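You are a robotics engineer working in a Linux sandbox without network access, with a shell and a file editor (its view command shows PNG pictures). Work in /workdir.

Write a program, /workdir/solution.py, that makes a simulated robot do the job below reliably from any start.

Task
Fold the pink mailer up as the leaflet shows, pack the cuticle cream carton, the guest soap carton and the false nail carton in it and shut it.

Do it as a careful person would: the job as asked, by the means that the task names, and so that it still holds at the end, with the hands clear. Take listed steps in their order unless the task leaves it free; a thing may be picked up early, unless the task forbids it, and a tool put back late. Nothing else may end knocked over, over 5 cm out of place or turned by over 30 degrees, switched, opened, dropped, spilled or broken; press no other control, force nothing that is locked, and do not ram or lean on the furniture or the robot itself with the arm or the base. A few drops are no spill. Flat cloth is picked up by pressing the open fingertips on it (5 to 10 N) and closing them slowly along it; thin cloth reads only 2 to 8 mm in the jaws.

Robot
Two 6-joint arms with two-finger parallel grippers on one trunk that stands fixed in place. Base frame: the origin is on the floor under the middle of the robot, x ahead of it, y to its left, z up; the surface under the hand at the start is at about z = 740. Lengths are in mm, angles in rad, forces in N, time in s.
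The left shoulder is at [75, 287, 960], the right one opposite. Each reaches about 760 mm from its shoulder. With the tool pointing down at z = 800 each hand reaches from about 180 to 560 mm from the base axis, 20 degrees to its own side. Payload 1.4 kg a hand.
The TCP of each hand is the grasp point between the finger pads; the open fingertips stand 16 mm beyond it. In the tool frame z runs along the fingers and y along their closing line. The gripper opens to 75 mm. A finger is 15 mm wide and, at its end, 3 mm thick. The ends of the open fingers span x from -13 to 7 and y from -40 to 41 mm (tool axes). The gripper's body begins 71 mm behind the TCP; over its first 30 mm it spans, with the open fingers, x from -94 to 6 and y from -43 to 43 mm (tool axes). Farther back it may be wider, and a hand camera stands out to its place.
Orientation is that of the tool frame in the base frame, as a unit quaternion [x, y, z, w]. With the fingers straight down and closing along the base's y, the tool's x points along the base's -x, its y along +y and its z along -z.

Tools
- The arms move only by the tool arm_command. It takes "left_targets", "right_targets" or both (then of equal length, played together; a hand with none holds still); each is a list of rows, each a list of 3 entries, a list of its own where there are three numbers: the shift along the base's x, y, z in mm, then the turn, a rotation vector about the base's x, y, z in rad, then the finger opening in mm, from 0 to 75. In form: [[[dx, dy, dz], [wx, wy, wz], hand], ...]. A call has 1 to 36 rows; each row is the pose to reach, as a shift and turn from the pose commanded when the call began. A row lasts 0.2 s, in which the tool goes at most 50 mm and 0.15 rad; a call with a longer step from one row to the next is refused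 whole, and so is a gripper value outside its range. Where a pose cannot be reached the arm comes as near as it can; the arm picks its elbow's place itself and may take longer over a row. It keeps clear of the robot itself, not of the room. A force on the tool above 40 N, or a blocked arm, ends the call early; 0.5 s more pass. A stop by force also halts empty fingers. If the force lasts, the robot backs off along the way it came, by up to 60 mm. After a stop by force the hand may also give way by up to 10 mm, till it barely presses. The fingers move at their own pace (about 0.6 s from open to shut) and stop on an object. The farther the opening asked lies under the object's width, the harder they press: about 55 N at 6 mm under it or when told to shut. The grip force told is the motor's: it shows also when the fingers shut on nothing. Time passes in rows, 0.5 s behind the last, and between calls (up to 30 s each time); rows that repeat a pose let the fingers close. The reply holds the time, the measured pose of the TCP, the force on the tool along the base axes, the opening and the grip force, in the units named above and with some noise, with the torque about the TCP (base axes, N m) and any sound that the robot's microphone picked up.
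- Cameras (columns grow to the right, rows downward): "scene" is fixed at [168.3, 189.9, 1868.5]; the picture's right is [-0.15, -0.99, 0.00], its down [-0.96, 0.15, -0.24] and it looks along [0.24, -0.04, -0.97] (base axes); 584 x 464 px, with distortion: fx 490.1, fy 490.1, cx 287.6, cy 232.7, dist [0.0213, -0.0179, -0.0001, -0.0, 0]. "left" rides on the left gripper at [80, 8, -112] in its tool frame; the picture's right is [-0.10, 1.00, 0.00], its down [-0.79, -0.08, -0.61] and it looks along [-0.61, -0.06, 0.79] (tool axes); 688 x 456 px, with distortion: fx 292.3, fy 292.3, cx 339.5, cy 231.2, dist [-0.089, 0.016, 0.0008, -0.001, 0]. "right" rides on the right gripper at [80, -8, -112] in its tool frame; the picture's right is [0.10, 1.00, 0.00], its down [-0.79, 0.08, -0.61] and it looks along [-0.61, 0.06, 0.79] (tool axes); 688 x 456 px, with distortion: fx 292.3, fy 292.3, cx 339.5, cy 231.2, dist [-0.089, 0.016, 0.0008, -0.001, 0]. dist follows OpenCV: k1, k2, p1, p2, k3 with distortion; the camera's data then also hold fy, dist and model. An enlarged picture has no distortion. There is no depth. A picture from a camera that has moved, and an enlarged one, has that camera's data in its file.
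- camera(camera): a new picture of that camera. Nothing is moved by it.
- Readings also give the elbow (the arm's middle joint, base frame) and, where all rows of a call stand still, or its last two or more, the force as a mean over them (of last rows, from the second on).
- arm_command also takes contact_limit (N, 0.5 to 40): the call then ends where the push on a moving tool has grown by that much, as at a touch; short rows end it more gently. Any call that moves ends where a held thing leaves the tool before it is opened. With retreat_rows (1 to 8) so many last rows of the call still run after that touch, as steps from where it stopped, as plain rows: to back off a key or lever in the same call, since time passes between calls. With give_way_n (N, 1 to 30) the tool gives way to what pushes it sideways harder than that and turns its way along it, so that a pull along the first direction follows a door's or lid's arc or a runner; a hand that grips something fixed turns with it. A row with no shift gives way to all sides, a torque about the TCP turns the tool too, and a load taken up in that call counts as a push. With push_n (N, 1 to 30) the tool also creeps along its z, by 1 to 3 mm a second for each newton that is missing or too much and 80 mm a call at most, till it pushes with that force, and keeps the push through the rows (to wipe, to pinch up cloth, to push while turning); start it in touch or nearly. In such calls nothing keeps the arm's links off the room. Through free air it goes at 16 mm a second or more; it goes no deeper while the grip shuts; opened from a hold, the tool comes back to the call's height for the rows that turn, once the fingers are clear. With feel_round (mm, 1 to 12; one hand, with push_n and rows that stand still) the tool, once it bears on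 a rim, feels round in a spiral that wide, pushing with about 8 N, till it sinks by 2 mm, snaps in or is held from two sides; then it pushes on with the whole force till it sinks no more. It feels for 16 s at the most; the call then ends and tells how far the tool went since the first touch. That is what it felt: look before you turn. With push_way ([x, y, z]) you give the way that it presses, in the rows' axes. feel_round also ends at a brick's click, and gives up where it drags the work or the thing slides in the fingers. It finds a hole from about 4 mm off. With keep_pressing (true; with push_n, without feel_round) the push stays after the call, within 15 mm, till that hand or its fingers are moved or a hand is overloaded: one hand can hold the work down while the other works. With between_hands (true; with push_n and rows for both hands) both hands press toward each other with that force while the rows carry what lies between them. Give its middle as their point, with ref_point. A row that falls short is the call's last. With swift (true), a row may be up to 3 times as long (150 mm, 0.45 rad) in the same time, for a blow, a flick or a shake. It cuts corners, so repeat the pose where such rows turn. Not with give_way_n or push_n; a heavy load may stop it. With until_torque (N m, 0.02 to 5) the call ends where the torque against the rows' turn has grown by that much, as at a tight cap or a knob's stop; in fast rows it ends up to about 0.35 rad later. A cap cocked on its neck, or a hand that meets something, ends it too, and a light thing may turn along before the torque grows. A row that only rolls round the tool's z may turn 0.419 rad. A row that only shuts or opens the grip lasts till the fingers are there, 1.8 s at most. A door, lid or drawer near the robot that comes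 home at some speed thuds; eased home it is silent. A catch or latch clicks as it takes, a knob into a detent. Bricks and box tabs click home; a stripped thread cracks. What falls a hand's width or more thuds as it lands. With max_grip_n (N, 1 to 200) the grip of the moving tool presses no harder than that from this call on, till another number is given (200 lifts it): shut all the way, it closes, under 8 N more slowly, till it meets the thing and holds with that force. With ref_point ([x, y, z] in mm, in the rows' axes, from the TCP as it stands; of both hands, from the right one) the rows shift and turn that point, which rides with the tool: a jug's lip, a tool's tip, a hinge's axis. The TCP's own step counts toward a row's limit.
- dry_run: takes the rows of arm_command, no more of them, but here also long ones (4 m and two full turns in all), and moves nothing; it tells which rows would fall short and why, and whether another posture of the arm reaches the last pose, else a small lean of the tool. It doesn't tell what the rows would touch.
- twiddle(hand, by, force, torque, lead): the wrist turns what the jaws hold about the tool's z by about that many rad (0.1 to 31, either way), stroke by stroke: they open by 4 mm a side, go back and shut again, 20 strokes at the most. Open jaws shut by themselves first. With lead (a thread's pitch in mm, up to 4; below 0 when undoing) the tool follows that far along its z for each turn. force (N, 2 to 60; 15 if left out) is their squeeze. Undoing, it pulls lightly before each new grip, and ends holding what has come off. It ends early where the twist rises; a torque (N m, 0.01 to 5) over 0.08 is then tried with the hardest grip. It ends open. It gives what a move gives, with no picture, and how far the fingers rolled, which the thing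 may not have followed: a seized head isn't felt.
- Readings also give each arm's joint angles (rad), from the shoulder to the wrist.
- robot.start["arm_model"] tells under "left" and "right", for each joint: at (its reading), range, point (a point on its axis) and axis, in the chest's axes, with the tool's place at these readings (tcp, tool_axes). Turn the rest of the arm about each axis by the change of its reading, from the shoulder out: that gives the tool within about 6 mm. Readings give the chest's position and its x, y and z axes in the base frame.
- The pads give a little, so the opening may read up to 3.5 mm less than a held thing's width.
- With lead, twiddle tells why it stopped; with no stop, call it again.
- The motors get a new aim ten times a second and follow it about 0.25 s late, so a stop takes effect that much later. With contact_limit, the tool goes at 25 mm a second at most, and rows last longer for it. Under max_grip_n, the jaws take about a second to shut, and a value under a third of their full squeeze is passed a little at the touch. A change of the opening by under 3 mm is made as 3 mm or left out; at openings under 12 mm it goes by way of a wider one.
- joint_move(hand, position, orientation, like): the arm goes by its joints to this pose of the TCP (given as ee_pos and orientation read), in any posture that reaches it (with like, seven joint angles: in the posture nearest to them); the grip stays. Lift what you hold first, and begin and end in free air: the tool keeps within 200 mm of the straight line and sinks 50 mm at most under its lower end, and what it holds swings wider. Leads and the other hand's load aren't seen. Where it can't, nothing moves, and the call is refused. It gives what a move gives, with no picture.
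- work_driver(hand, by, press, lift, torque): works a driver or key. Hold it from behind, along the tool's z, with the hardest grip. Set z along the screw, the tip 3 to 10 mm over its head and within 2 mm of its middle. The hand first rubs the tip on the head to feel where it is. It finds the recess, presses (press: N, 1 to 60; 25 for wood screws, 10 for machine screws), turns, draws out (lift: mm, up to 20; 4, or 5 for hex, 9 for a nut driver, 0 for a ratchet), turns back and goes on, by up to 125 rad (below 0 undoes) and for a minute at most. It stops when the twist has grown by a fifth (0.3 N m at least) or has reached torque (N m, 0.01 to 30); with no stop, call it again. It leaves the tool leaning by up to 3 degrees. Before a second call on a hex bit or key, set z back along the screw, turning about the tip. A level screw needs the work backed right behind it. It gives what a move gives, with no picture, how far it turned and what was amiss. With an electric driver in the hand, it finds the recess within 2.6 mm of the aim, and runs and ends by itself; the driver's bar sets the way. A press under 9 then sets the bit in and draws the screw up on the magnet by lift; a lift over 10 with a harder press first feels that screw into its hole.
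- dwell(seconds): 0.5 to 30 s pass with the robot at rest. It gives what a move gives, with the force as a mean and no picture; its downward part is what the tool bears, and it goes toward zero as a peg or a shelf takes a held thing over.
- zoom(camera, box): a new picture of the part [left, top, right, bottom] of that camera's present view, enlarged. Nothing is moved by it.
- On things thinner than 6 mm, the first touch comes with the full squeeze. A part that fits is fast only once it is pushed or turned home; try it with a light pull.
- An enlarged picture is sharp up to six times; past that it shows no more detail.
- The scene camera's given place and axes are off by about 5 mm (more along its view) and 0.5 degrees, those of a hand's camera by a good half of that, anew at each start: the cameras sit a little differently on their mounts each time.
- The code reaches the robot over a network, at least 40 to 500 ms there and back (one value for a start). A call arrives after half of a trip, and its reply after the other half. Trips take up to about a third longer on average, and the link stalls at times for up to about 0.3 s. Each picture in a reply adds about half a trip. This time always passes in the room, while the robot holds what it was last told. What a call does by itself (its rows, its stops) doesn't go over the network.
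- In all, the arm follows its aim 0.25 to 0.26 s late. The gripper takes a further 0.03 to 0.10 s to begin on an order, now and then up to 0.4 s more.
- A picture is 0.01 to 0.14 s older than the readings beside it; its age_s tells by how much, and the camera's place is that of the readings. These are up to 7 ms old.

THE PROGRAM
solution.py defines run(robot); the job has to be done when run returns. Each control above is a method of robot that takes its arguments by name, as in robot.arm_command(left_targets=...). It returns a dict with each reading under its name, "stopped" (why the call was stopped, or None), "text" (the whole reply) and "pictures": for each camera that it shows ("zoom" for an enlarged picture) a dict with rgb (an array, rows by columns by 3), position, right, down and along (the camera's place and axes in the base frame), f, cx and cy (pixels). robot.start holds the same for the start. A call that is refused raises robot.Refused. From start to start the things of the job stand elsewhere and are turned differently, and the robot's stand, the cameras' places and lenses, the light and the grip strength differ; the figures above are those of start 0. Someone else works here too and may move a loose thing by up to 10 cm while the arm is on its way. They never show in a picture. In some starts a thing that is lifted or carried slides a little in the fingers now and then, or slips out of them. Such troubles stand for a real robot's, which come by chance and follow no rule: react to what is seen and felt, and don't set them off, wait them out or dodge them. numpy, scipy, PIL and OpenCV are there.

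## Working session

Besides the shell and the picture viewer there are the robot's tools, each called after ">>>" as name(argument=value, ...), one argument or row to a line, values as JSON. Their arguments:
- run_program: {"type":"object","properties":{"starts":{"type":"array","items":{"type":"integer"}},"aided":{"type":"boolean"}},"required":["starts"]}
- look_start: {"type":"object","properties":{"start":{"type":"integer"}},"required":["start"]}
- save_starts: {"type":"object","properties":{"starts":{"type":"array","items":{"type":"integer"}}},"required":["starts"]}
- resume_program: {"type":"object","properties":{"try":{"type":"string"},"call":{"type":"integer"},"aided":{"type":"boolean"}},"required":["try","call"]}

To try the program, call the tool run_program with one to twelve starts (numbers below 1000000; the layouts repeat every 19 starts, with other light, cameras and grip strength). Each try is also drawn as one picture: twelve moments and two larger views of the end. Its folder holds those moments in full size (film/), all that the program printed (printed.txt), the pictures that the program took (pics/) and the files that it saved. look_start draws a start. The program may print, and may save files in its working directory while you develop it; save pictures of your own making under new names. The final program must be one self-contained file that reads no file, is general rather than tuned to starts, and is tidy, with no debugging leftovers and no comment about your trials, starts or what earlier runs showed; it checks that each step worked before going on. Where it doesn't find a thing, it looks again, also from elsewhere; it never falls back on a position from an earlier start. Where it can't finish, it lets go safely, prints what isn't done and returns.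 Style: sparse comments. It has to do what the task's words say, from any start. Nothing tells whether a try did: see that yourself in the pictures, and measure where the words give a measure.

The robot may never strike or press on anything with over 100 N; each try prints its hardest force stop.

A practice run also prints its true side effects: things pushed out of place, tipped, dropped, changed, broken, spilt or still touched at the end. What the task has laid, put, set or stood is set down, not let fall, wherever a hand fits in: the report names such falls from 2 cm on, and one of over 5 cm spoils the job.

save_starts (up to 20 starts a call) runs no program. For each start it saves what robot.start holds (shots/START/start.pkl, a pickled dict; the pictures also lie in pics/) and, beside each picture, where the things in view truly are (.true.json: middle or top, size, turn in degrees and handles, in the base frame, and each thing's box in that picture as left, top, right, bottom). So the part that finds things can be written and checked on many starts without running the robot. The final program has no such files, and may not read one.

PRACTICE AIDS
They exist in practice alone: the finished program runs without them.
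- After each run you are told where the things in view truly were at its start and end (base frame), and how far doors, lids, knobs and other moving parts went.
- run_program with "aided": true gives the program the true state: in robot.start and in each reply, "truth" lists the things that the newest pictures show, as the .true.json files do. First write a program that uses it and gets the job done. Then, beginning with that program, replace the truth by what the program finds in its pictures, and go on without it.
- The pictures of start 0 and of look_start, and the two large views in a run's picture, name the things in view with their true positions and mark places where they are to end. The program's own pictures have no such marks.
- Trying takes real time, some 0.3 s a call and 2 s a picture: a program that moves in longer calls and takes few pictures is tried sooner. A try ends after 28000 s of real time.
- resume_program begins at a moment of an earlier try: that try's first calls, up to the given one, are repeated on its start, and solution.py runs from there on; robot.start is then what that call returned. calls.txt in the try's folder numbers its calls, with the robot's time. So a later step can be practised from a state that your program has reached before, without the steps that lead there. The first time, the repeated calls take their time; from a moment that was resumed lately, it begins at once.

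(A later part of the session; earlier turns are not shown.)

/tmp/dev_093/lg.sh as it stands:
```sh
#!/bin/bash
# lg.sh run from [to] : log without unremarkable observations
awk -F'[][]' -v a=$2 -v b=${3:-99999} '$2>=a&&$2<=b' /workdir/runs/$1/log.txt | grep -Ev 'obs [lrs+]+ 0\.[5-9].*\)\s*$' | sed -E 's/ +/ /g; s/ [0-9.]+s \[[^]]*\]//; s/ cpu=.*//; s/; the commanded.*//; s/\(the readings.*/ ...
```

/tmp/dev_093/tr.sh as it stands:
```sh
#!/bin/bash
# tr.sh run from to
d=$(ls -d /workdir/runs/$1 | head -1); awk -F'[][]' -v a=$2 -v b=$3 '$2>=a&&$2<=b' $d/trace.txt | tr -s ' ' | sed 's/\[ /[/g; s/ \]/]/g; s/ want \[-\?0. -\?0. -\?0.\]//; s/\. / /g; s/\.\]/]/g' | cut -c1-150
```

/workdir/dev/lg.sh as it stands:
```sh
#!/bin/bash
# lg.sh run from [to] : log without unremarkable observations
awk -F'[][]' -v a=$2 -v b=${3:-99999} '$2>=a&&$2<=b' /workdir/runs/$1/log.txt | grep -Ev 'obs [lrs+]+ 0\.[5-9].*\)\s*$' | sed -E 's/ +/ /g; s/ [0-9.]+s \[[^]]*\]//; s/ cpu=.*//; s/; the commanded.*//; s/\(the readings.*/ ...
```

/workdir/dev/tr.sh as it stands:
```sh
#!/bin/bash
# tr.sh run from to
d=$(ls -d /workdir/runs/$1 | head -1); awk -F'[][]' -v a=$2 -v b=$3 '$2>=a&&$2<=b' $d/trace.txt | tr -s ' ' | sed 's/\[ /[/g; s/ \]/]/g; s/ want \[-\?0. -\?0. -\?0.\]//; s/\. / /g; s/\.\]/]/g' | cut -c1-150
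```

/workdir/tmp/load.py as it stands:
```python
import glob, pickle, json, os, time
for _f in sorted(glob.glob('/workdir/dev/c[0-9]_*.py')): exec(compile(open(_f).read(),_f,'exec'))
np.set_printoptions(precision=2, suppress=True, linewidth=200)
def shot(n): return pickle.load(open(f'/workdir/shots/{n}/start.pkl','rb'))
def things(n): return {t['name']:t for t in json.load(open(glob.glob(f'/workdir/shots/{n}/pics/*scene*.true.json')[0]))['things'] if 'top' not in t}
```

View /workdir/tmp/a.png

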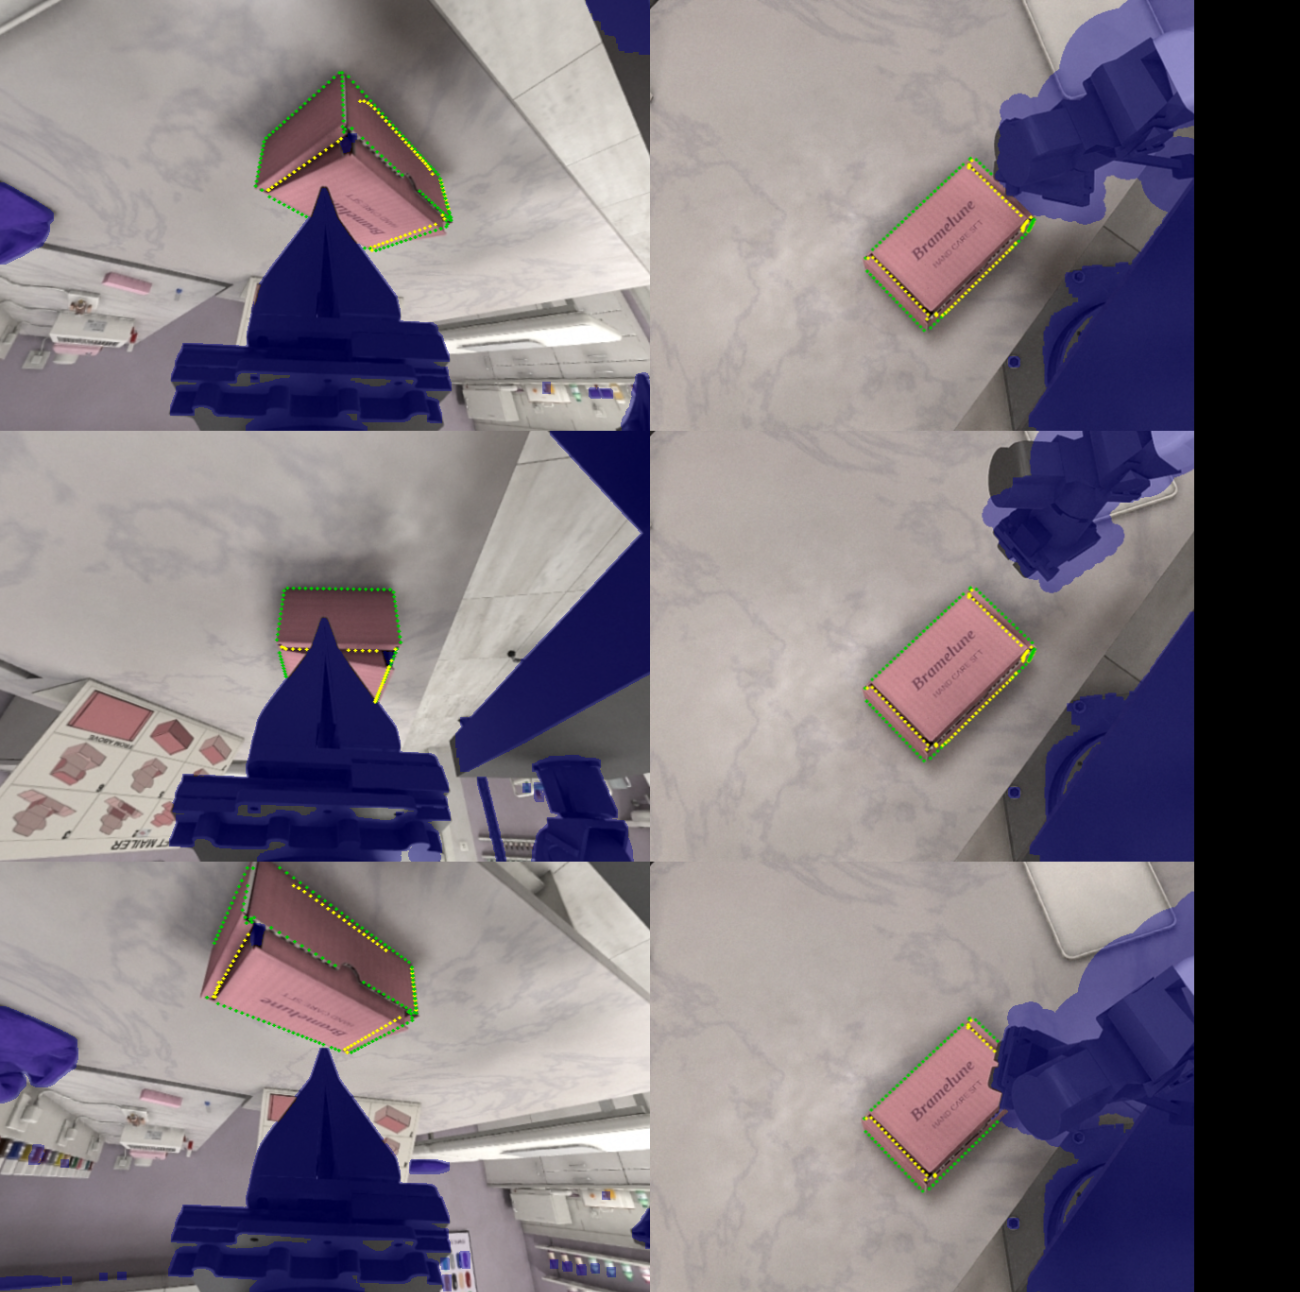

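```bash
cd /workdir; for r in runs/09[56]_start*; do echo $r $(grep -h "shut<advance" $r/trace.txt | grep -- "-10\. *\]" | tr -s ' ' | sed -E 's/.*tip (.*) want.* F (.*) g.*/\1 F \2 ;/'); done; for s in 19 29 31 34; do echo; bash dev/lg.sh 096_start$s 600 1000 >/dev/null; grep -E "follow|== (pack|fold_wing_-1)" -B1 runs/096_start$s/log.txt | grep -v '^--' | sed -E 's/ +/ /g; s/ [0-9.]+s \[[^]]*\]//' | grep -E "follow|obs r" | cut -c1-70 | paste - - | tail -6; done
```

```text
runs/095_start1
runs/095_start2 [-14.3 -12.5 64.7] err [ 3.5 -2.5 -1.4] F [-0.8 -2.9 10.7] ;
runs/095_start3 [-14.1 -11.3 63.7] err [ 3.7 -1.3 -2.3] F [-0.7 -5.2 13.7] ;
runs/095_start4 [-15.2 -13.1 63.8] err [ 2.7 -3.1 -2.2] F [ 0.4 -0.3 15.2] ;
runs/095_start6 [-13.9 -11. 63.8] err [ 3.8 -1. -2.4] F [ 0.2 -1.2 15.4] ;
runs/095_start7 [-15. -12.2 63.8] err [ 2.5 -2.2 -2.5] F [ 0.1 -0.5 14.1] ;
runs/095_start8
runs/095_start9 [-16.8 -11. 64.9] err [ 1.2 -1. -0.9] F [ 1.2 -0.8 13.3] ;
runs/096_start1 [-15.8 -10.5 63.4] err [ 1.5 -0.5 -3.2] F [-0.7 -2.4 13.5] ;
runs/096_start19 [-17.4 -12.6 63.4] err [ 0.3 -2.6 -2.7] F [-1.2 -1.6 16.6] ;
runs/096_start29 [-12.7 -8. 71.9] err [5. 2. 5.8] F [-2.9 -7.8 25.1] ; [-18.7 -16. 73. ] err [-0.8 -6. 7.1] F [ -5.1 -13. 30.8] ; [-15.1 -12.9 72.6] err [ 2.9 -2.9 6.8] F [-4.6 -8.2 28.2] ;
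runs/096_start31 [-11.1 -7.6 71.6] err [7.1 2.4 6. ] F [-2.9 -8.4 24.2] ;
runs/096_start32 [-12.6 -12.5 64.5] err [ 5. -2.5 -1.7] F [ 0.9 0.7 10.2] ;
runs/096_start33
runs/096_start34 [-14.3 -13.1 63.9] err [ 3.2 -3.1 -2.4] F [ 1.1 -1. 11.8] ;
runs/096_start36 [-14.1 -12.7 63.5] err [ 3.6 -2.7 -2.7] F [-0.7 -3.3 9.8] ;
runs/096_start37
runs/096_start8

[646] follow green right True d[ 6.7 3.9 -0.7] -0 tilt 1	[663] obs r+s 0.69 d(6,2,-0.3)
[663] follow green right True d[ 4.9 6.9 -0.2] -0 tilt 0	[677] obs r+s 0.66 d(7,2,-0.3)
[677] follow orange right True d[5.7 2.7 0.9] -0 tilt 1	[687] obs r+s 0.71 d(6,2,-0.3)
[687] follow orange right True d[5.2 8.7 0.3] -1 tilt 0	[706] obs r+s 0.66 d(6,2,-0.4)
[706] follow purple right True d[8.5 2.2 1.9] 0 tilt 1	[716] obs r+s 0.74 d(6,2,-0.4)
[716] follow purple right True d[ 5.5 8.9 -0.2] 1 tilt 0	

[749] follow green right True d[-6.6 4.2 -0.4] 0 tilt 1	[766] obs r+s 0.66 d(-6,1,-0.5)
[766] follow green right True d[-7.3 4.1 -0.2] -0 tilt 0	[781] obs r+s 0.55 d(-6,1,-0.6)
[781] follow orange right True d[-6.3 2.5 -2.5] 0 tilt 0	[791] obs r+s 0.67 d(-6,1,-0.6)
[791] follow orange right True d[-6.7 8.6 -0.7] -1 tilt 0	[809] obs r+s 0.58 d(-6,1,-0.6)
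[809] follow purple right True d[-3.9 0.5 3.9] -1 tilt 1	[819] obs r+s 0.71 d(-6,1,0.4)
[819] follow purple right True d[-6.4 5.4 -0.2] 0 tilt 0	

[707] follow green right True d[-0.2 3.5 4. ] -0 tilt 1	[724] obs r+s 0.56 d(-2,6,0.1) back=91~1/89 lid=4~1/-1! flap=-0~-0/16!
[724] follow green right True d[-1.9 8.9 -0.2] 0 tilt 0	[744] obs r+s 0.57 d(-1,6,0.6) lid=4~0/-0! flap=-0~0/23!
[744] follow orange right True d[-0.8 4.6 1.5] -0 tilt 2	[754] obs r+s 0.56 d(1,13,-0.3) lid=4~0/-0! flap=-0~0/22!
[754] follow orange right True d[-4.1 6.8 9.3] 1 tilt 32	[791] obs r+s 0.66 d(-1,7,0.4) lid=4~0/-1! flap=-0~0/21! wingL=-3~0/1!
[791] follow purple right True d[-2.2 11.2 -1.6] 0 tilt 3	[801] obs r+s 0.52 d(-2,6,-0.0) lid=1~1/-1 flap=-0~-0/21! wingL=-3~1/1
[801] follow purple right True d[-2.8 13.3 -0.2] 1 tilt 0	

[690] follow green right True d[-4.8 -2.1 1.9] -2 tilt 0	[704] obs r+s 0.73 d(-6,-2,-0.2)
[704] follow green right True d[-6.9 1.9 -0.2] -2 tilt 0	[721] obs r+s 0.67 d(-5,-2,-0.1)
[721] follow orange right True d[-4.5 1.3 -2.4] -1 tilt 0	[731] obs r+s 0.76 d(-5,-2,-0.1)
[731] follow orange right True d[-4.6 12.2 -0.7] -0 tilt 0	[748] obs r+s 0.67 d(-5,-2,-0.2)
[748] follow purple right True d[-5.3 -0.8 2.1] -1 tilt 0	[758] obs r+s 0.76 d(-5,-2,-0.2)
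[758] follow purple right True d[-5.1 4.2 -0.2] -1 tilt 0	
```

```bash
cd /workdir; bash dev/lg.sh 096_start29 940 1200 | cut -c1-130; bash dev/tr.sh 096_start29 958 985 | cut -c1-130
```

```text
[958] obs r+s 0.77 d(-7,3,-0.4) lid=81~0/78 flap=99~2/99
[958] == shut t=1590
[998] obs r+s 0.81 d(-6,3,-0.5) lid=90~4/80! flap=85~10/98!
[1001] obs r+s 0.83 d(-6,2,-0.5) lid=81~0/80 flap=93~7/98!
[1004] obs r+s 0.87 d(-6,3,-0.5) back=90~0 flap=95~6/98
[1004] == shut t=1667
[1008] obs l+s 0.89 d(-6,2,-0.5) flap=98~6/98
[1026] obs r+s 0.83 d(-6,2,-0.5) flap=93~5/99!
[1031] track<shut stopped in row 2 (right hand): the held thing left the tool; the comma
[1034] track<shut stopped in row 2 (right hand): the held thing left the tool; the comma
[1045] obs r+s 0.74 d(-6,3,-0.5) lid=86~3/80! flap=84~11/98!
[1048] obs r+s 0.87 d(-6,2,-0.5) lid=82~1/80 flap=84~8/98!
[1051] obs r+s 0.88 d(-6,2,-0.5) flap=82~8/98!
[1051] == shut t=1752
[1051] carry [339. 149. -10.]
[1056] obs l+s 0.83 d(-7,2,-0.5) lid=82~0/86! flap=90~7/94!
[1061] pinch<carry stopped in row 5 (left hand): the force on the tool passed its limit a
[1061] PRINT Trying again: stopped in row 5 (left hand): the force on the tool passed its limit at 56 N 
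[1062] back_out<clear stopped in row 3 (left hand): the force on the tool passed its limit a
[1068] obs l+s 0.85 d(-5,1,-0.7) lid=95~5/92! flap=82~17/88! wingL=104~14/93!
[1072] obs r+s 0.89 d(-6,1,-0.7) lid=95~3/92! flap=82~8/88!
[1075] END t=1808
[959] go<park r tip [57.4 -575.2 188] err [-1.3 -3.8 -2] F [0.5 0.5 -2.4] g 75.0 
[960] go<approach l tip [-5.9 84.3 109.2] err [-0.9 -1.7 -4.6] F [2.6 0.8 0.5] g 0.0 
[963] approach<hold l tip [-6 84.7 110.6] err [-1 -1.3 -3.3] F [0.3 0.5 -2] g 0.0 
[964] settle<approach l tip [-3.4 86.8 114.4] err [1.6 0.8 0.5] F [-1.8 -1.4 0.6] g 0.0 
[965] settle<approach l tip [-4.3 86.7 114.7] err [0.7 0.7 0.9] F [-0.8 -0.3 1.2] g 0.0 
[966] settle<approach l tip [-4.6 85.6 113.5] err [0.4 -0.4 -0.3] F [-3.2 -1.5 0.2] g 0.0 
[967] land<hold l tip [-6.8 84.6 76.2] err [-1.8 -1.4 -0.7] F [-0.3 -0.1 1.5] g 0.0 
[968] settle<land l tip [-5.8 85.1 76] err [-0.8 -0.9 -0.9] F [-3.8 -1.1 0.9] g 0.0 
[969] settle<land l tip [-5.7 86.1 76] err [-0.7 0.1 -0.8] F [0.3 -0.3 0.2] g 0.0 
[970] settle<land l tip [-4.8 85.9 76.2] err [0.2 -0.1 -0.6] F [-1 -1.1 0] g 0.0 
[971] land<hold l tip [-5.6 87 71.3] err [-0.6 1 2.4] F [-0.6 -0.3 1.8] g 0.0 
[972] land<hold l tip [-4.7 87.3 69.3] err [0.3 1.3 2] F [-1 -0.9 2.1] g 0.0 
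[973] land<hold l tip [-4.9 87.3 67.8] err [0.1 1.3 1.9] F [-0.6 0.5 2.6] g 0.0 
[974] land<hold l tip [-5 87.3 67.1] err [0 1.3 2.8] F [-2.4 -1.4 0.8] g 0.0 
[975] land<hold l tip [-4.7 86.4 65.1] err [0.3 0.4 2.3] F [-0.4 0 3.9] g 0.0 
[976] land<hold l tip [-4.7 86 65] err [0.3 0 3.6] F [-0 0.7 4.4] g 0.0 
[977] land<hold l tip [-5 84.9 64.4] err [-0 -1.1 4.6] F [-1.2 2.5 7.7] g 0.0 
[978] land<hold l tip [-4.5 90.2 63.3] err [-0.1 5.2 -1.8] want [0 0 -22] F [3.1 0.9 15] g 0.0 
[979] bear<hold l tip [-4.4 90 63.6] err [-0 5 -0.5] want [0 0 -22] F [1.8 0.5 23] g 0.0 
[980] go<approach r tip [-66.1 -26.7 75.9] err [-1.2 2.8 0.1] F [-0.1 0.3 1.5] g 57.0 
[983] approach<shut r tip [-64.9 -28.7 74.5] err [0 0.9 -1.3] F [0.4 -0.3 -2.1] g 57.0 
[984] settle<approach r tip [-63.5 -28.7 75] err [1.3 0.9 -0.8] F [0.1 3.1 -0.3] g 57.0 
[985] settle<approach r tip [-64.4 -29.6 75.1] err [0.5 0 -0.7] F [1 3.2 -1.8] g 57.0 
```

```bash
cd /workdir; bash dev/lg.sh 096_start31 670 800 | cut -c1-130; bash dev/tr.sh 096_start31 705 722 | cut -c1-120; bash dev/tr.sh 096_start31 745 752 | cut -c1-120; python3 tmp/ob.py 096_start31 707 724 754 >/dev/null
```

```text
[673] seat_side<lock_side heard: click
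[678] obs r+s 0.70 d(-2,7,0.5) wingL=7~1/1! outerR=90~0/90 topR=94~4/95 innerR=86~4/84
[681] obs r+s 0.66 d(-1,8,0.3) wingL=7~1/1!
[681] == pack_0 t=1191
[681] carry [340. 160. -10.]
[690] obs s 0.54 d(-3,7,0.8) lid=8~1/1! wingL=7~12/1! fearR=90~0/89 bearR=90~0
[696] locate green right True d[-3. 7.4 -0.5] 1 tilt 0
[707] obs r+s 0.61 d(-1,6,0.4) lid=8~1/1! flap=-0~0/19!
[707] follow green right True d[-0.2 3.5 4. ] -0 tilt 1
[724] obs r+s 0.41 REJECTED d(-9,6,1.4) lid=8~1/-1! flap=-0~0/16!
[724] obs r+s 0.56 d(-2,6,0.1) back=91~1/89 lid=4~1/-1! flap=-0~-0/16! wingL=-3~1
[724] follow green right True d[-1.9 8.9 -0.2] 0 tilt 0
[724] == pack_1 t=1271
[729] locate orange right True d[-3.5 9.3 0. ] 2 tilt 0
[742] obs r+s 0.03 REJECTED d(-69,-74,5.1) lid=4~1/-0! flap=-0~-0/23!
[742] obs r+s 0.07 REJECTED d(-69,-74,5.1) lid=4~12/-0! flap=-0~-0/23!
[744] obs s 0.64 d(-1,6,0.6) lid=4~1/-0! flap=-0~-0/23!
[744] obs r+s 0.57 d(-1,6,0.6) lid=4~0/-0! flap=-0~0/23!
[744] follow orange right True d[-0.8 4.6 1.5] -0 tilt 2
[754] obs r+s 0.56 d(1,13,-0.3) lid=4~0/-0! flap=-0~0/22!
[754] follow orange right True d[-4.1 6.8 9.3] 1 tilt 32
[754] == pack_2 t=1318
[754] carry [341. 159. -10.]
[759] obs l+s 0.50 d(-0,12,-0.3) lid=4~0/-1! flap=-0~0/22! wingL=-3~0/1!
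[774] obs s 0.48 d(-1,7,0.3) lid=4~0/-1! wingL=-3~0/1!
[781] locate purple right True d[-2.3 10.3 -0.5] 1 tilt 0
[791] obs r+s 0.66 d(-1,7,0.4) lid=4~0/-1! flap=-0~0/21! wingL=-3~0/1!
[791] follow purple right True d[-2.2 11.2 -1.6] 0 tilt 3
[705] settle<pack r tip [-4.5 0.8 83.6] err [-0.5 0.8 -1.4] F [2.9 6.8 0.1] g 25.2 
[708] set_down<pack r tip [-2.2 2.1 80.4] err [1.8 0.1 3.2] F [-3.6 -6.7 -0.5] g 25.2 
[709] set_down<pack r tip [-3.6 0.5 32.7] err [0.4 -1.6 3.5] F [0.2 -0.2 0.8] g 25.2 
[710] settle<set_down r tip [-3.5 3.9 29.9] err [0.5 1.9 0.8] F [-2.6 -6.3 0] g 25.2 
[711] settle<set_down r tip [-2.7 3.8 29.9] err [1.3 1.7 0.7] F [-2.3 -6.1 0.1] g 25.2 
[712] settle<set_down r tip [-2.7 5.2 30.1] err [1.3 3.1 0.9] F [-0.9 -4.9 0.1] g 25.2 
[713] set_down<pack r tip [-3.4 1.1 8.5] err [0.6 -1 1.3] F [-1.1 -3.6 3.8] g 25.2 
[714] set_down<pack r tip [-2.1 1 31.7] err [1.9 -1.1 -5.5] F [0.2 -0.5 -2.1] g 32.2 
[715] shove<pack r tip [-27.6 -3.5 8.6] err [0.4 -3.5 -1.2] F [0 -0.6 2.2] g 0.0 
[716] track<shove r tip [-17.6 -3.6 4.8] err [-3.4 -3.6 -5] F [2.6 5.8 -1.2] g 0.0 
[717] track<shove r tip [-1.9 -1.3 5] err [-3.9 -3.8 -4.8] F [2 5.2 -1.9] g 0.0 
[718] track<shove r tip [11.5 -0.1 4.2] err [-3.1 -3.5 -5.6] F [2.8 5.5 -1.9] g 0.0 
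[719] track<shove r tip [19 1 5.6] err [-2.2 -2.4 -4.2] F [-0.5 -2.2 -0.2] g 0.0 
[720] track<shove r tip [19.7 1.1 5.9] err [-0.8 -1.7 -3.9] F [2.1 3.3 -1.6] g 0.0 
[721] shove<pack r tip [1 0.6 75.3] err [5 0.6 -4.7] F [-0.6 0.4 -2.5] g 0.0 
[722] go<pack r tip [-30.6 -30.2 156] err [-5.6 -0.2 6] F [-2.1 -7.1 -1.2] g 40.0 
[745] set_down<pack r tip [-4.2 -47 92.3] err [-0.2 -12.4 -4.2] F [-3.3 -8.6 -0.3] g 35.4 
[746] set_down<pack r tip [-7 -48.5 43.8] err [-3 -13.9 -4.8] F [-0.2 -0.3 1.1] g 35.7 
[747] settle<set_down r tip [-5.8 -39.5 45.8] err [-1.8 -4.9 -2.8] F [0.7 1.5 1] g 35.7 
[748] settle<set_down r tip [-4.4 -37.4 44.8] err [-0.4 -2.8 -3.8] F [0.6 1.2 0.5] g 35.7 
[749] settle<set_down r tip [-3.4 -35.6 46.5] err [0.6 -1 -2] F [-1 -3.8 -1.6] g 35.7 
[750] set_down<pack r tip [-0.1 -28.9 35.6] err [3.9 5.7 9] F [-3.8 -8.6 3.3] g 35.7 
[751] set_down<pack r tip [-1.4 -36.8 55.7] err [2.6 -2.2 -0.9] F [2.3 6.7 -1.7] g 41.5 
[752] go<pack r tip [-26.6 -24.6 154.3] err [-1.6 5.4 4.3] F [1.9 4.8 0.2] g 41.5 
```

View /workdir/tmp/a.png

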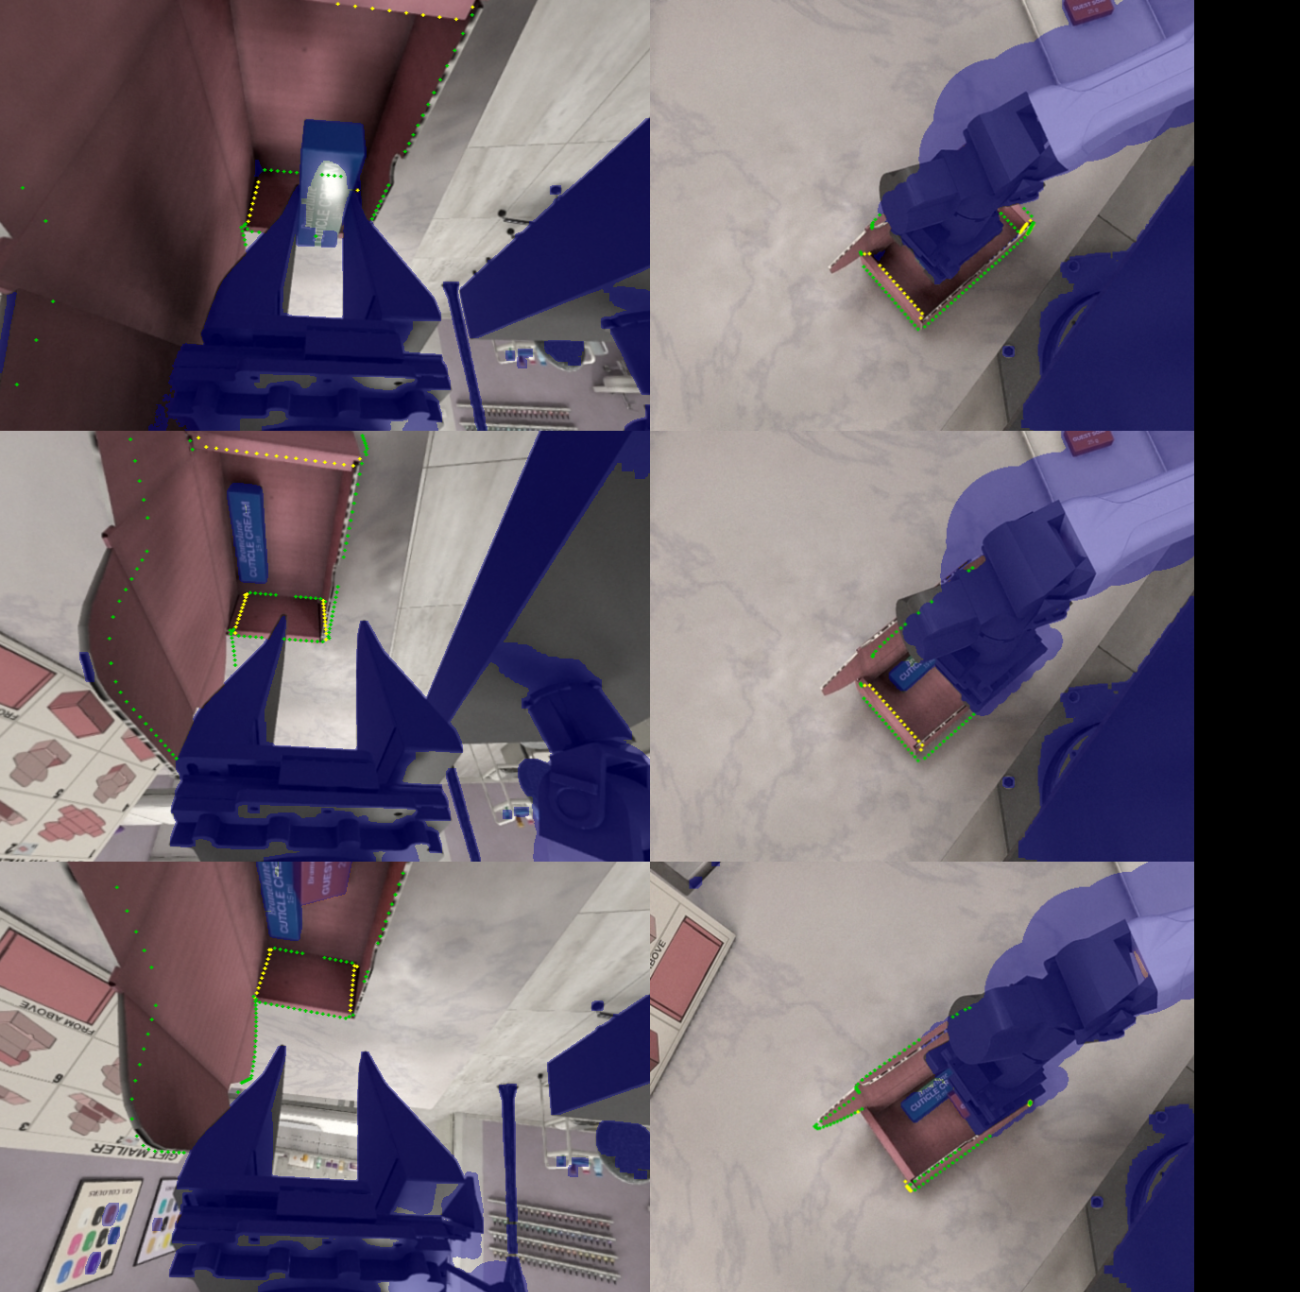

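```bash
cd /workdir; grep -n "flap=" runs/096_start31/log.txt | head -3 | tr -s ' ' | cut -c1-200; for r in runs/09[56]_start*; do echo $r $(awk '/== /{a=$3} /flap=[-0-9]+~[-0-9]+\/[0-9-]+!/ && a !~ /flap|shut|wing/ {match($0,/flap=[^ ]*/); print a, substr($0,RSTART,RLENGTH); exit}' $r/log.txt); done; bash dev/lg.sh 096_start37 300 400 | cut -c1-150
```

```text
56:[282] obs r+s 0.60 0.4s [350. 272. -15.] d(-3,6,0.1) back=95~0/80! lid=-13~0/1! flap=0~0/18!
78:[452] obs l+s 0.72 1.4s [355. 273. -15.] d(-1,6,0.1) back=84~0/84 lid=8~1/-1! flap=-0~-0/17! outerL=52~0/51 topL=63~3/56! innerL=20~4/26!
79:[456] obs r+s 0.76 0.2s [355. 273. -15.] d(-1,6,0.2) lid=7~0/-1! flap=-0~-0/17!
runs/095_start1
runs/095_start2
runs/095_start3
runs/095_start4
runs/095_start6
runs/095_start7
runs/095_start8
runs/095_start9
runs/096_start1 force_front flap=0~0/25!
runs/096_start19
runs/096_start29
runs/096_start31 tuck_ear_1_back flap=0~0/18!
runs/096_start32
runs/096_start33
runs/096_start34
runs/096_start36
runs/096_start37 tuck_ear_1_back flap=0~0/17!
runs/096_start8 tuck_ear_1_back flap=0~0/10!
[306] obs l+s 0.80 d(13,7,-0.4) back=93~0 bearL=-38~1 bearR=-37~6/-36
[306] == force_front t=478
[327] obs l+s 0.85 d(14,6,0.2) front=87~0/88 fearL=-26~1/-27 fearR=-27~0/-27
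[327] == tuck_ear_1_back t=516
[348] obs l+s 0.55 d(11,1,0.2) back=85~0/85
[372] obs l+s 0.03 REJECTED d(58,-8,-33.8) lid=1~0/12! flap=0~0/17! bearL=88~12/-81! wingL=1~0/6!
[372] obs l+s 0.23 REJECTED d(58,-8,-33.8) lid=1~12/12! flap=0~0/17! bearL=88~17/-81! wingL=1~12/6!
[374] obs s 0.49 d(12,6,-179.9) front=81~1/87! back=90~6/85! lid=1~7/12! flap=0~0/17! bearL=89~14/-81! wingL=1~10/6! fearR=-31~12/-27! bearR=-30~11/-3
[374] obs l+s 0.22 REJECTED d(12,6,-179.9) front=81~1/87! back=90~6/85! lid=1~7/12! flap=0~0/17! bearL=89~14/-81! wingL=1~10/6! fearR=-31~12/-27! bear
[377] obs s 0.60 d(14,7,179.7) front=77~0/87! lid=-3~4/1! bearL=88~16/-81! fearR=-25~2/-27 bearR=-28~8/-36!
[377] == tuck_ear_1_front t=591
[379] drag [146. 29.]
[382] obs l+s 0.01 REJECTED d(-55,135,-168.3) front=77~0/86! back=90~4/124! lid=-3~4/3! flap=0~0/6! bearL=88~16/-81! wingL=1~9/17!
[382] obs l+s 0.19 REJECTED d(-55,135,-168.3) front=77~12/86! back=90~13/124! lid=-3~13/3! flap=0~0/6! bearL=88~20/-81! wingL=1~15/17!
[384] obs s 0.74 d(13,8,179.7) front=101~9/86! back=84~9/124! lid=-4~6/3! flap=0~0/6! fearL=-21~11/-26! bearL=88~18/-81! wingL=2~12/17! fearR=-22~10
[384] obs l+s 0.77 d(13,7,179.7) front=123~1/86! back=87~0/124! lid=-8~1/3! flap=0~0/6! fearL=-35~2/-26! bearL=79~19/-81! wingL=5~1/17! fearR=-81~1
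[387] obs l+s 0.00 REJECTED d(-69,142,173.7) front=123~1/86! back=87~0/127! lid=-8~1/2! flap=0~0/6! fearL=-35~2/-26! bearL=79~19/-81! wingL=5~1/10!
[387] obs l+s 0.05 REJECTED d(-69,142,173.7) front=123~12/86! back=87~12/127! lid=-8~12/2! flap=0~0/6! fearL=-35~12/-26! bearL=79~22/-81! wingL=5~12/1
[389] obs s 0.82 d(12,9,-179.8) front=126~1/86! back=83~4/127! lid=-4~5/2! flap=0~0/6! fearL=-35~1/-26! bearL=79~18/-81! wingL=1~10/10! bearR=-24~4
[389] obs l+s 0.74 d(12,8,-179.9) front=126~0/86! back=86~1/127! lid=-4~3/2! flap=0~0/6! fearL=-36~1/-26! bearL=79~3/-81! wingL=1~3/10! bearR=-27~1
[390] go<approach stopped in row 9 (left hand): the held thing left the tool; the comman
[393] obs l+s 0.01 REJECTED d(-119,72,161.1) front=126~0/85! back=86~1/133! lid=-4~3/4! flap=0~0/5! fearL=-36~1/-26! bearL=79~3/-80! wingL=1~3/6!
[393] obs l+s 0.05 REJECTED d(-119,72,161.1) front=126~12/85! back=86~12/133! lid=-4~12/4! flap=0~0/5! fearL=-36~12/-26! bearL=79~12/-80! wingL=1~12/6
[395] obs s 0.65 d(12,8,-180.0) front=133~1/85! back=86~2/133! lid=-5~12/4! flap=0~0/5! fearL=-31~5/-26! bearL=77~11/-80! wingL=-1~10/6!
[395] obs l+s 0.36 REJECTED d(12,8,-180.0) front=133~1/85! back=86~2/133! lid=-5~12/4! flap=0~0/5! fearL=-31~5/-26! bearL=77~11/-80! wingL=-1~10/6!
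[395] PRINT Trying again: the mailer cannot be made out.
```

```bash
cd /workdir; bash dev/lg.sh 096_start8 120 625 | cut -c1-140
```

```text
[139] == peel_front t=202
[158] peel<peel_front stopped in row 6 (left hand): the force on the tool passed its limit a
[158] PRINT Trying again: stopped in row 6 (left hand): the force on the tool passed its limit at 40 N 
[170] == peel_front t=265
[193] == peel_front t=299
[193] drag [12. 0.]
[236] == peel_front t=356
[257] == peel_front t=391
[257] drag [10. -5.]
[298] obs l+s 0.76 d(3,6,0.0) front=11~0/11
[298] == tip_floor t=446
[338] obs l+s 0.72 d(3,6,-0.2) front=15~0/15 back=32~1/32
[338] == swing_back t=514
[357] obs l+s 0.41 REJECTED d(1,3,0.8)
[372] obs l+s 0.75 d(3,6,0.9) back=66~0 bearL=-4~3
[372] == force_back t=566
[392] obs l+s 0.82 d(3,6,0.8) back=92~0 bearL=-38~1 bearR=-36~0/-36
[392] == force_front t=602
[404] overbend<force_front stopped in row 2 (left hand): the force on the tool passed its limit a
[410] obs l+s 0.88 d(4,6,0.1) front=86~0/87 fearL=-16~0/-17 fearR=-17~1/-17
[410] == tuck_ear_1_back t=637
[432] obs l+s 0.44 d(2,4,0.1) back=86~0/85
[436] settle<approach left hand out of reach, approached as far as the arm can: row 1 (row 1: joint 4 at its end (1 is at the shoulder); sho
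[436] PRINT Trying again: left hand out of reach, approached as far as the arm can: row 1 (row 1: joint 4 at its end (1 is at the shoulder);
[448] == tuck_ear_1_back t=716
[470] obs l+s 0.43 d(2,4,0.0)
[494] obs l+s 0.03 REJECTED d(57,-8,-38.0) lid=1~0/10! flap=0~0/10! bearL=88~12
[494] obs l+s 0.13 REJECTED d(57,-8,-38.0) lid=1~12/10! flap=0~0/10!
[496] obs s 0.52 d(4,4,0.3) front=90~7/86! lid=2~7/10! flap=0~0/10! fearL=-14~11 bearL=76~16 wingL=5~9/0!
[496] obs l+s 0.64 d(3,4,-0.1) front=87~0/86 lid=10~1/10 flap=0~0/10! bearL=52~16 wingL=1~0/0
[499] obs l+s 0.28 REJECTED d(5,5,-2.1) back=85~0/89!
[499] obs l+s 0.74 d(2,5,0.5) lid=6~1 fearL=-16~0 bearL=48~15 fearR=-2~12/-17!
[502] obs l+s 0.81 d(3,4,0.7) lid=5~1/1! bearL=115~15/-81! wingL=3~1/2 fearR=-17~0/-17
[502] == tuck_ear_1_front t=795
[505] swivel -38.0 [412. 306.]
[508] obs l+s 0.81 d(4,5,0.7) lid=1~0/1
[525] obs l+s 0.83 d(4,5,0.7) bearL=114~15/-81!
[525] drag [ 72. -45.]
[526] go<approach left hand out of reach, approached as far as the arm can: row 7 (row 7: the arm would meet the robot's body; short by 4.0 
[526] PRINT Trying again: left hand out of reach, approached as far as the arm can: row 7 (row 7: the arm would meet the robot's body; short
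[527] back_out<clear left hand out of reach, approached as far as the arm can: row 1 (row 1: the arm would meet the robot's body; short by 8
[532] obs l+s 0.88 d(5,5,0.8) bearL=88~21/-81!
[536] obs r+s 0.89 d(4,6,0.7) bearL=134~19
[537] == tuck_ear_1_front t=865
[537] drag [ 72. -47.]
[540] obs l+s 0.75 d(4,6,0.7) bearL=124~11/-81!
[553] obs l+s 0.67 d(4,6,0.6) back=86~0/75! lid=-2~0/-9! flap=0~0/65! bearL=124~14/-34! bearR=-28~1
[553] drag [14. 17.]
[556] obs l+s 0.61 d(4,5,0.6) back=86~0/75! lid=-2~0/-9! flap=0~0/65! bearL=123~9/-34! wingL=-21~1/2!
[571] obs l+s 0.64 d(4,6,0.7) back=86~0/73! lid=-3~0/-10! flap=0~0/65! bearL=123~8/-29! wingL=-20~1/2!
[576] obs r+s 0.52 d(3,6,0.6) back=86~0/73! lid=-3~0/-10! flap=0~0/65! bearL=125~7
[594] obs l+s 0.37 REJECTED d(1,1,-0.4) back=86~3/80!
[594] obs l+s 0.48 d(3,9,0.2) back=86~1/80! lid=1~1 fearL=-20~5/-16! bearR=-50~1/-27!
[615] obs l+s 0.68 d(4,5,0.1) back=85~1/80! lid=3~1/-10! fearL=92~1/90 bearL=99~1 wingL=-15~1/2! bearR=-27~1/-27
[615] == right_back t=979
[619] obs l+s 0.42 REJECTED d(4,5,0.1) back=85~3/80! lid=3~1/-10! wingL=-15~1/2!
[619] obs l+s 0.41 REJECTED d(4,5,0.1) back=85~12/80! lid=3~12/-10! wingL=-15~12/2!
[621] obs s 0.72 d(3,5,0.1) back=85~2/80! lid=3~3/-10! bearL=99~11/-38! wingL=-15~11/2!
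[621] obs l+s 0.30 REJECTED d(3,5,0.1) back=85~2/80! lid=3~3/-10! bearL=99~11/-38! wingL=-15~11/2!
[621] PRINT Trying again: the mailer cannot be made out.
```

```bash
cd /workdir; bash dev/tr.sh 096_start37 340 371 | cut -c1-120; echo; bash dev/tr.sh 096_start19 243 270 | cut -c1-120; grep -E "^\[(24|25)[0-9]\]" runs/096_start19/log.txt | tr -s ' '; python3 tmp/ob.py 096_start37 348 372 >/dev/null
```

```text
[340] land<hold r tip [-14.8 -52.6 3.2] err [0.2 1.4 2.6] F [-0.2 -3.3 6.1] g 0.0 
[341] land<hold r tip [-15 -51.1 3.2] err [-0 2.9 4.1] F [-1.2 -5.5 6.6] g 0.0 
[342] land<hold r tip [-15 -50.3 2.7] err [-0 3.7 5.2] F [-0.8 -5.2 7.4] g 0.0 
[343] land<hold r tip [-14.8 -48.9 2.3] err [0.2 5.1 6.3] F [-0.7 -4.2 9] g 0.0 
[344] land<hold r tip [-15.9 -51.2 -2.6] err [-1.5 -4.6 -8.6] want [0 0 -27] F [-0.5 -1.3 28.8] g 0.0 
[345] steady<tuck_ear r tip [-13.7 -51.1 -2.3] err [0.6 -4.5 -8.4] want [0 0 -27] F [-2.7 -5.2 27.5] g 0.0 
[346] go<approach l tip [106.1 160.3 45.3] err [3.3 4.3 -3.8] F [-0.5 -1.3 1.3] g 0.0 
[349] approach<tuck_ear l tip [103.8 160.1 42.3] err [1 4.1 -6.8] F [3.9 5.6 -1.6] g 0.0 
[350] settle<approach l tip [106.8 161 45.3] err [4 5 -3.8] F [-1.2 -1.4 -2.1] g 0.0 
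[351] settle<approach l tip [104.9 158.3 46] err [2 2.3 -3.1] F [3.4 4.5 -3.4] g 0.0 
[352] settle<approach l tip [104 156.9 47.6] err [1.2 0.9 -1.5] F [3.5 4.2 -2.7] g 0.0 
[353] tuck_ear<advance l tip [108.5 106.2 23] err [5.6 -1.8 3.9] F [6.2 5.7 -2.7] g 0.0 
[354] settle<tuck_ear l tip [107.4 107.8 22.3] err [4.6 -0.2 3.3] F [0.9 -1.4 -0.2] g 0.0 
[355] settle<tuck_ear l tip [106.6 108.9 21.7] err [3.8 0.9 2.7] F [1.9 -0.5 0.8] g 0.0 
[356] settle<tuck_ear l tip [107 109.1 21.2] err [4.2 1.1 2.1] F [3.5 2.2 2.6] g 0.0 
[357] track<tuck_ear l tip [81.7 104.2 20.9] err [-1.7 -3.8 1.6] F [7.9 4.5 -1.5] g 0.0 
[358] track<tuck_ear l tip [74.1 120.5 19.9] err [-1 2 0.1] want [-2.4 1.1 0.1] F [3.5 -0.4 3.2] g 0.0 
[359] track<tuck_ear l tip [59.2 120.7 19.1] err [-3.3 -0.2 -1.3] want [-2.6 0.2 0.1] F [7 6.2 -0.3] g 0.0 
[360] track<tuck_ear l tip [43.6 115.3 22] err [-7.3 -5.3 0.9] want [-2.5 -0.8 0.1] F [6.4 5.1 0.5] g 0.0 
[361] track<tuck_ear l tip [33.7 110.9 23.4] err [-9.3 -7.8 1.7] want [-2 -1.6 0.1] F [5.7 4.6 -0.7] g 0.0 
[362] track<tuck_ear l tip [26.4 106.2 24.1] err [-9.4 -7.9 2] want [-1.3 -2.2 0.1] F [7.1 4.6 -1.3] g 0.0 
[363] track<tuck_ear l tip [15.3 92.7 27.1] err [-15 -11.9 4.5] want [-0.4 -2.6 0] F [3.3 3.6 -2.2] g 0.0 
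[364] track<tuck_ear l tip [14.5 82.5 27.5] err [-15.4 -11.3 4.8] want [0.5 -2.6 -0] F [1 3.9 -1.9] g 0.0 
[365] track<tuck_ear l tip [21.2 75.9 26.2] err [-11.6 -5.3 2.9] want [1.4 -2.2 -0.1] F [0.5 8.3 -0.5] g 0.0 
[366] track<tuck_ear l tip [32.1 67.8 26.6] err [-6.9 0.4 3.2] want [2.1 -1.6 -0.2] F [1.6 7.3 -0.7] g 0.0 
[367] track<tuck_ear l tip [42.6 64.3 25.6] err [-3.5 10.6 2.9] want [2.5 -0.7 -0.3] F [-2.1 11.7 2] g 0.0 
[368] track<tuck_ear l tip [43.5 61.9 24.8] err [0.8 16.7 2.1] want [2.5 -0.7 -0.3] F [-1.7 15.9 0.3] g 0.0 
[369] tuck_ear<advance l tip [10.9 158.2 23.1] err [-12.9 -4.2 0.7] F [-2.1 -4.3 2.4] g 0.0 
[370] go<survey l tip [-46.4 103.8 129.3] err [8.6 13.8 4.3] F [1.2 7.4 4.2] g 0.0 

[243] settle<land r tip [-16.3 -54.9 13.6] err [-1.3 -0.9 -0.9] F [-0.1 -3 0.3] g 0.0 
[244] settle<land r tip [-15.5 -55.6 11.8] err [-0.5 -1.6 -2.8] F [0.4 1.4 0.7] g 0.0 
[245] settle<land r tip [-14.7 -53 14.1] err [0.3 1 -0.5] F [-0.6 -3.1 -0.3] g 0.0 
[246] land<hold r tip [-14.7 -53.9 7.9] err [0.3 0.1 1.3] F [-0.1 -2.9 1.4] g 0.0 
[247] land<hold r tip [-14.2 -53.8 6.6] err [0.8 0.2 1.5] F [-0.4 -3.3 1.5] g 0.0 
[248] land<hold r tip [-14.9 -52.8 6.1] err [0.1 1.2 2.5] F [0.6 0.5 2.3] g 0.0 
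[249] land<hold r tip [-14.9 -53.2 4.7] err [0.1 0.8 2.6] F [-0.3 -0.9 2.2] g 0.0 
[250] land<hold r tip [-14.7 -52.7 4.5] err [0.3 1.3 3.9] F [-0.2 -2.1 3.5] g 0.0 
[251] land<hold r tip [-14.7 -51.2 4.2] err [0.3 2.8 5.1] F [-1.3 -4.3 6.1] g 0.0 
[252] land<hold r tip [-17.3 -54.6 1] err [-2.9 -4.9 -5.7] want [0 0 -27] F [-0.4 2.1 24.5] g 0.0 
[253] steady<tuck_ear r tip [-15.8 -55.8 -1.1] err [-1.3 -6.2 -7.8] want [0 0 -27] F [-3.9 -1.7 27.1] g 0.0 
[254] go<approach l tip [101.5 156 48.5] err [-1.5 -0 -0.6] F [-4.2 -5.2 1.4] g 0.0 
[257] approach<tuck_ear l tip [102.2 156.4 49.6] err [-0.8 0.4 0.6] F [-4.2 -5.6 1.7] g 0.0 
[258] settle<approach l tip [102.6 156.5 48.8] err [-0.4 0.5 -0.2] F [-0.4 -0 0.8] g 0.0 
[259] tuck_ear<advance l tip [102.2 105.6 17.1] err [-0.7 -2.4 -1.9] F [3.9 4.9 -1] g 0.0 
[260] settle<tuck_ear l tip [103.1 106.6 17.8] err [0.2 -1.4 -1.2] F [-1 -0.9 -1.4] g 0.0 
[261] settle<tuck_ear l tip [102.3 107.6 17.1] err [-0.7 -0.4 -1.9] F [4.3 5.9 -2.7] g 0.0 
[262] settle<tuck_ear l tip [104.1 107.9 19] err [1.2 -0.1 -0.1] F [2 3.3 -2] g 0.0 
[263] track<tuck_ear l tip [87.7 112.9 20.6] err [4 4.9 1.4] F [4.4 7.7 -2] g 0.0 
[264] track<tuck_ear l tip [71.1 117.3 19.6] err [-0.2 5 -0.1] want [-2.4 1.1 0.1] F [-1.6 -4.4 0.7] g 0.0 
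[265] track<tuck_ear l tip [57.1 118.4 20.4] err [-3.9 1.5 -0] want [-2.6 0.2 0.1] F [3.9 3.7 -2.7] g 0.0 
[266] track<tuck_ear l tip [46.9 117.6 22.3] err [-4.1 -0.7 1.2] want [-2.5 -0.8 0.1] F [3.1 4.4 -3.1] g 0.0 
[267] track<tuck_ear l tip [37.1 113.1 23.4] err [-3.8 -1.8 1.8] want [-2 -1.6 0.1] F [3.4 3.7 -1.6] g 0.0 
[268] track<tuck_ear l tip [28.8 107.8 24.7] err [-2.6 -1 2.5] want [-1.3 -2.2 0.1] F [1.9 4.3 -2.8] g 0.0 
[269] track<tuck_ear l tip [18.8 92.8 27.3] err [-5.4 -5.5 4.8] want [-0.5 -2.6 0] F [2.1 3.6 -2.8] g 0.0 
[270] track<tuck_ear l tip [19.4 84.3 26.9] err [-4.1 -4.9 4.3] want [0.5 -2.6 -0] F [1.1 2.8 -3.2] g 0.0 
[256] obs l+s 0.82 0.1s [368. 263. -17.] d(7,1,-0.4) back=84~0/84
```

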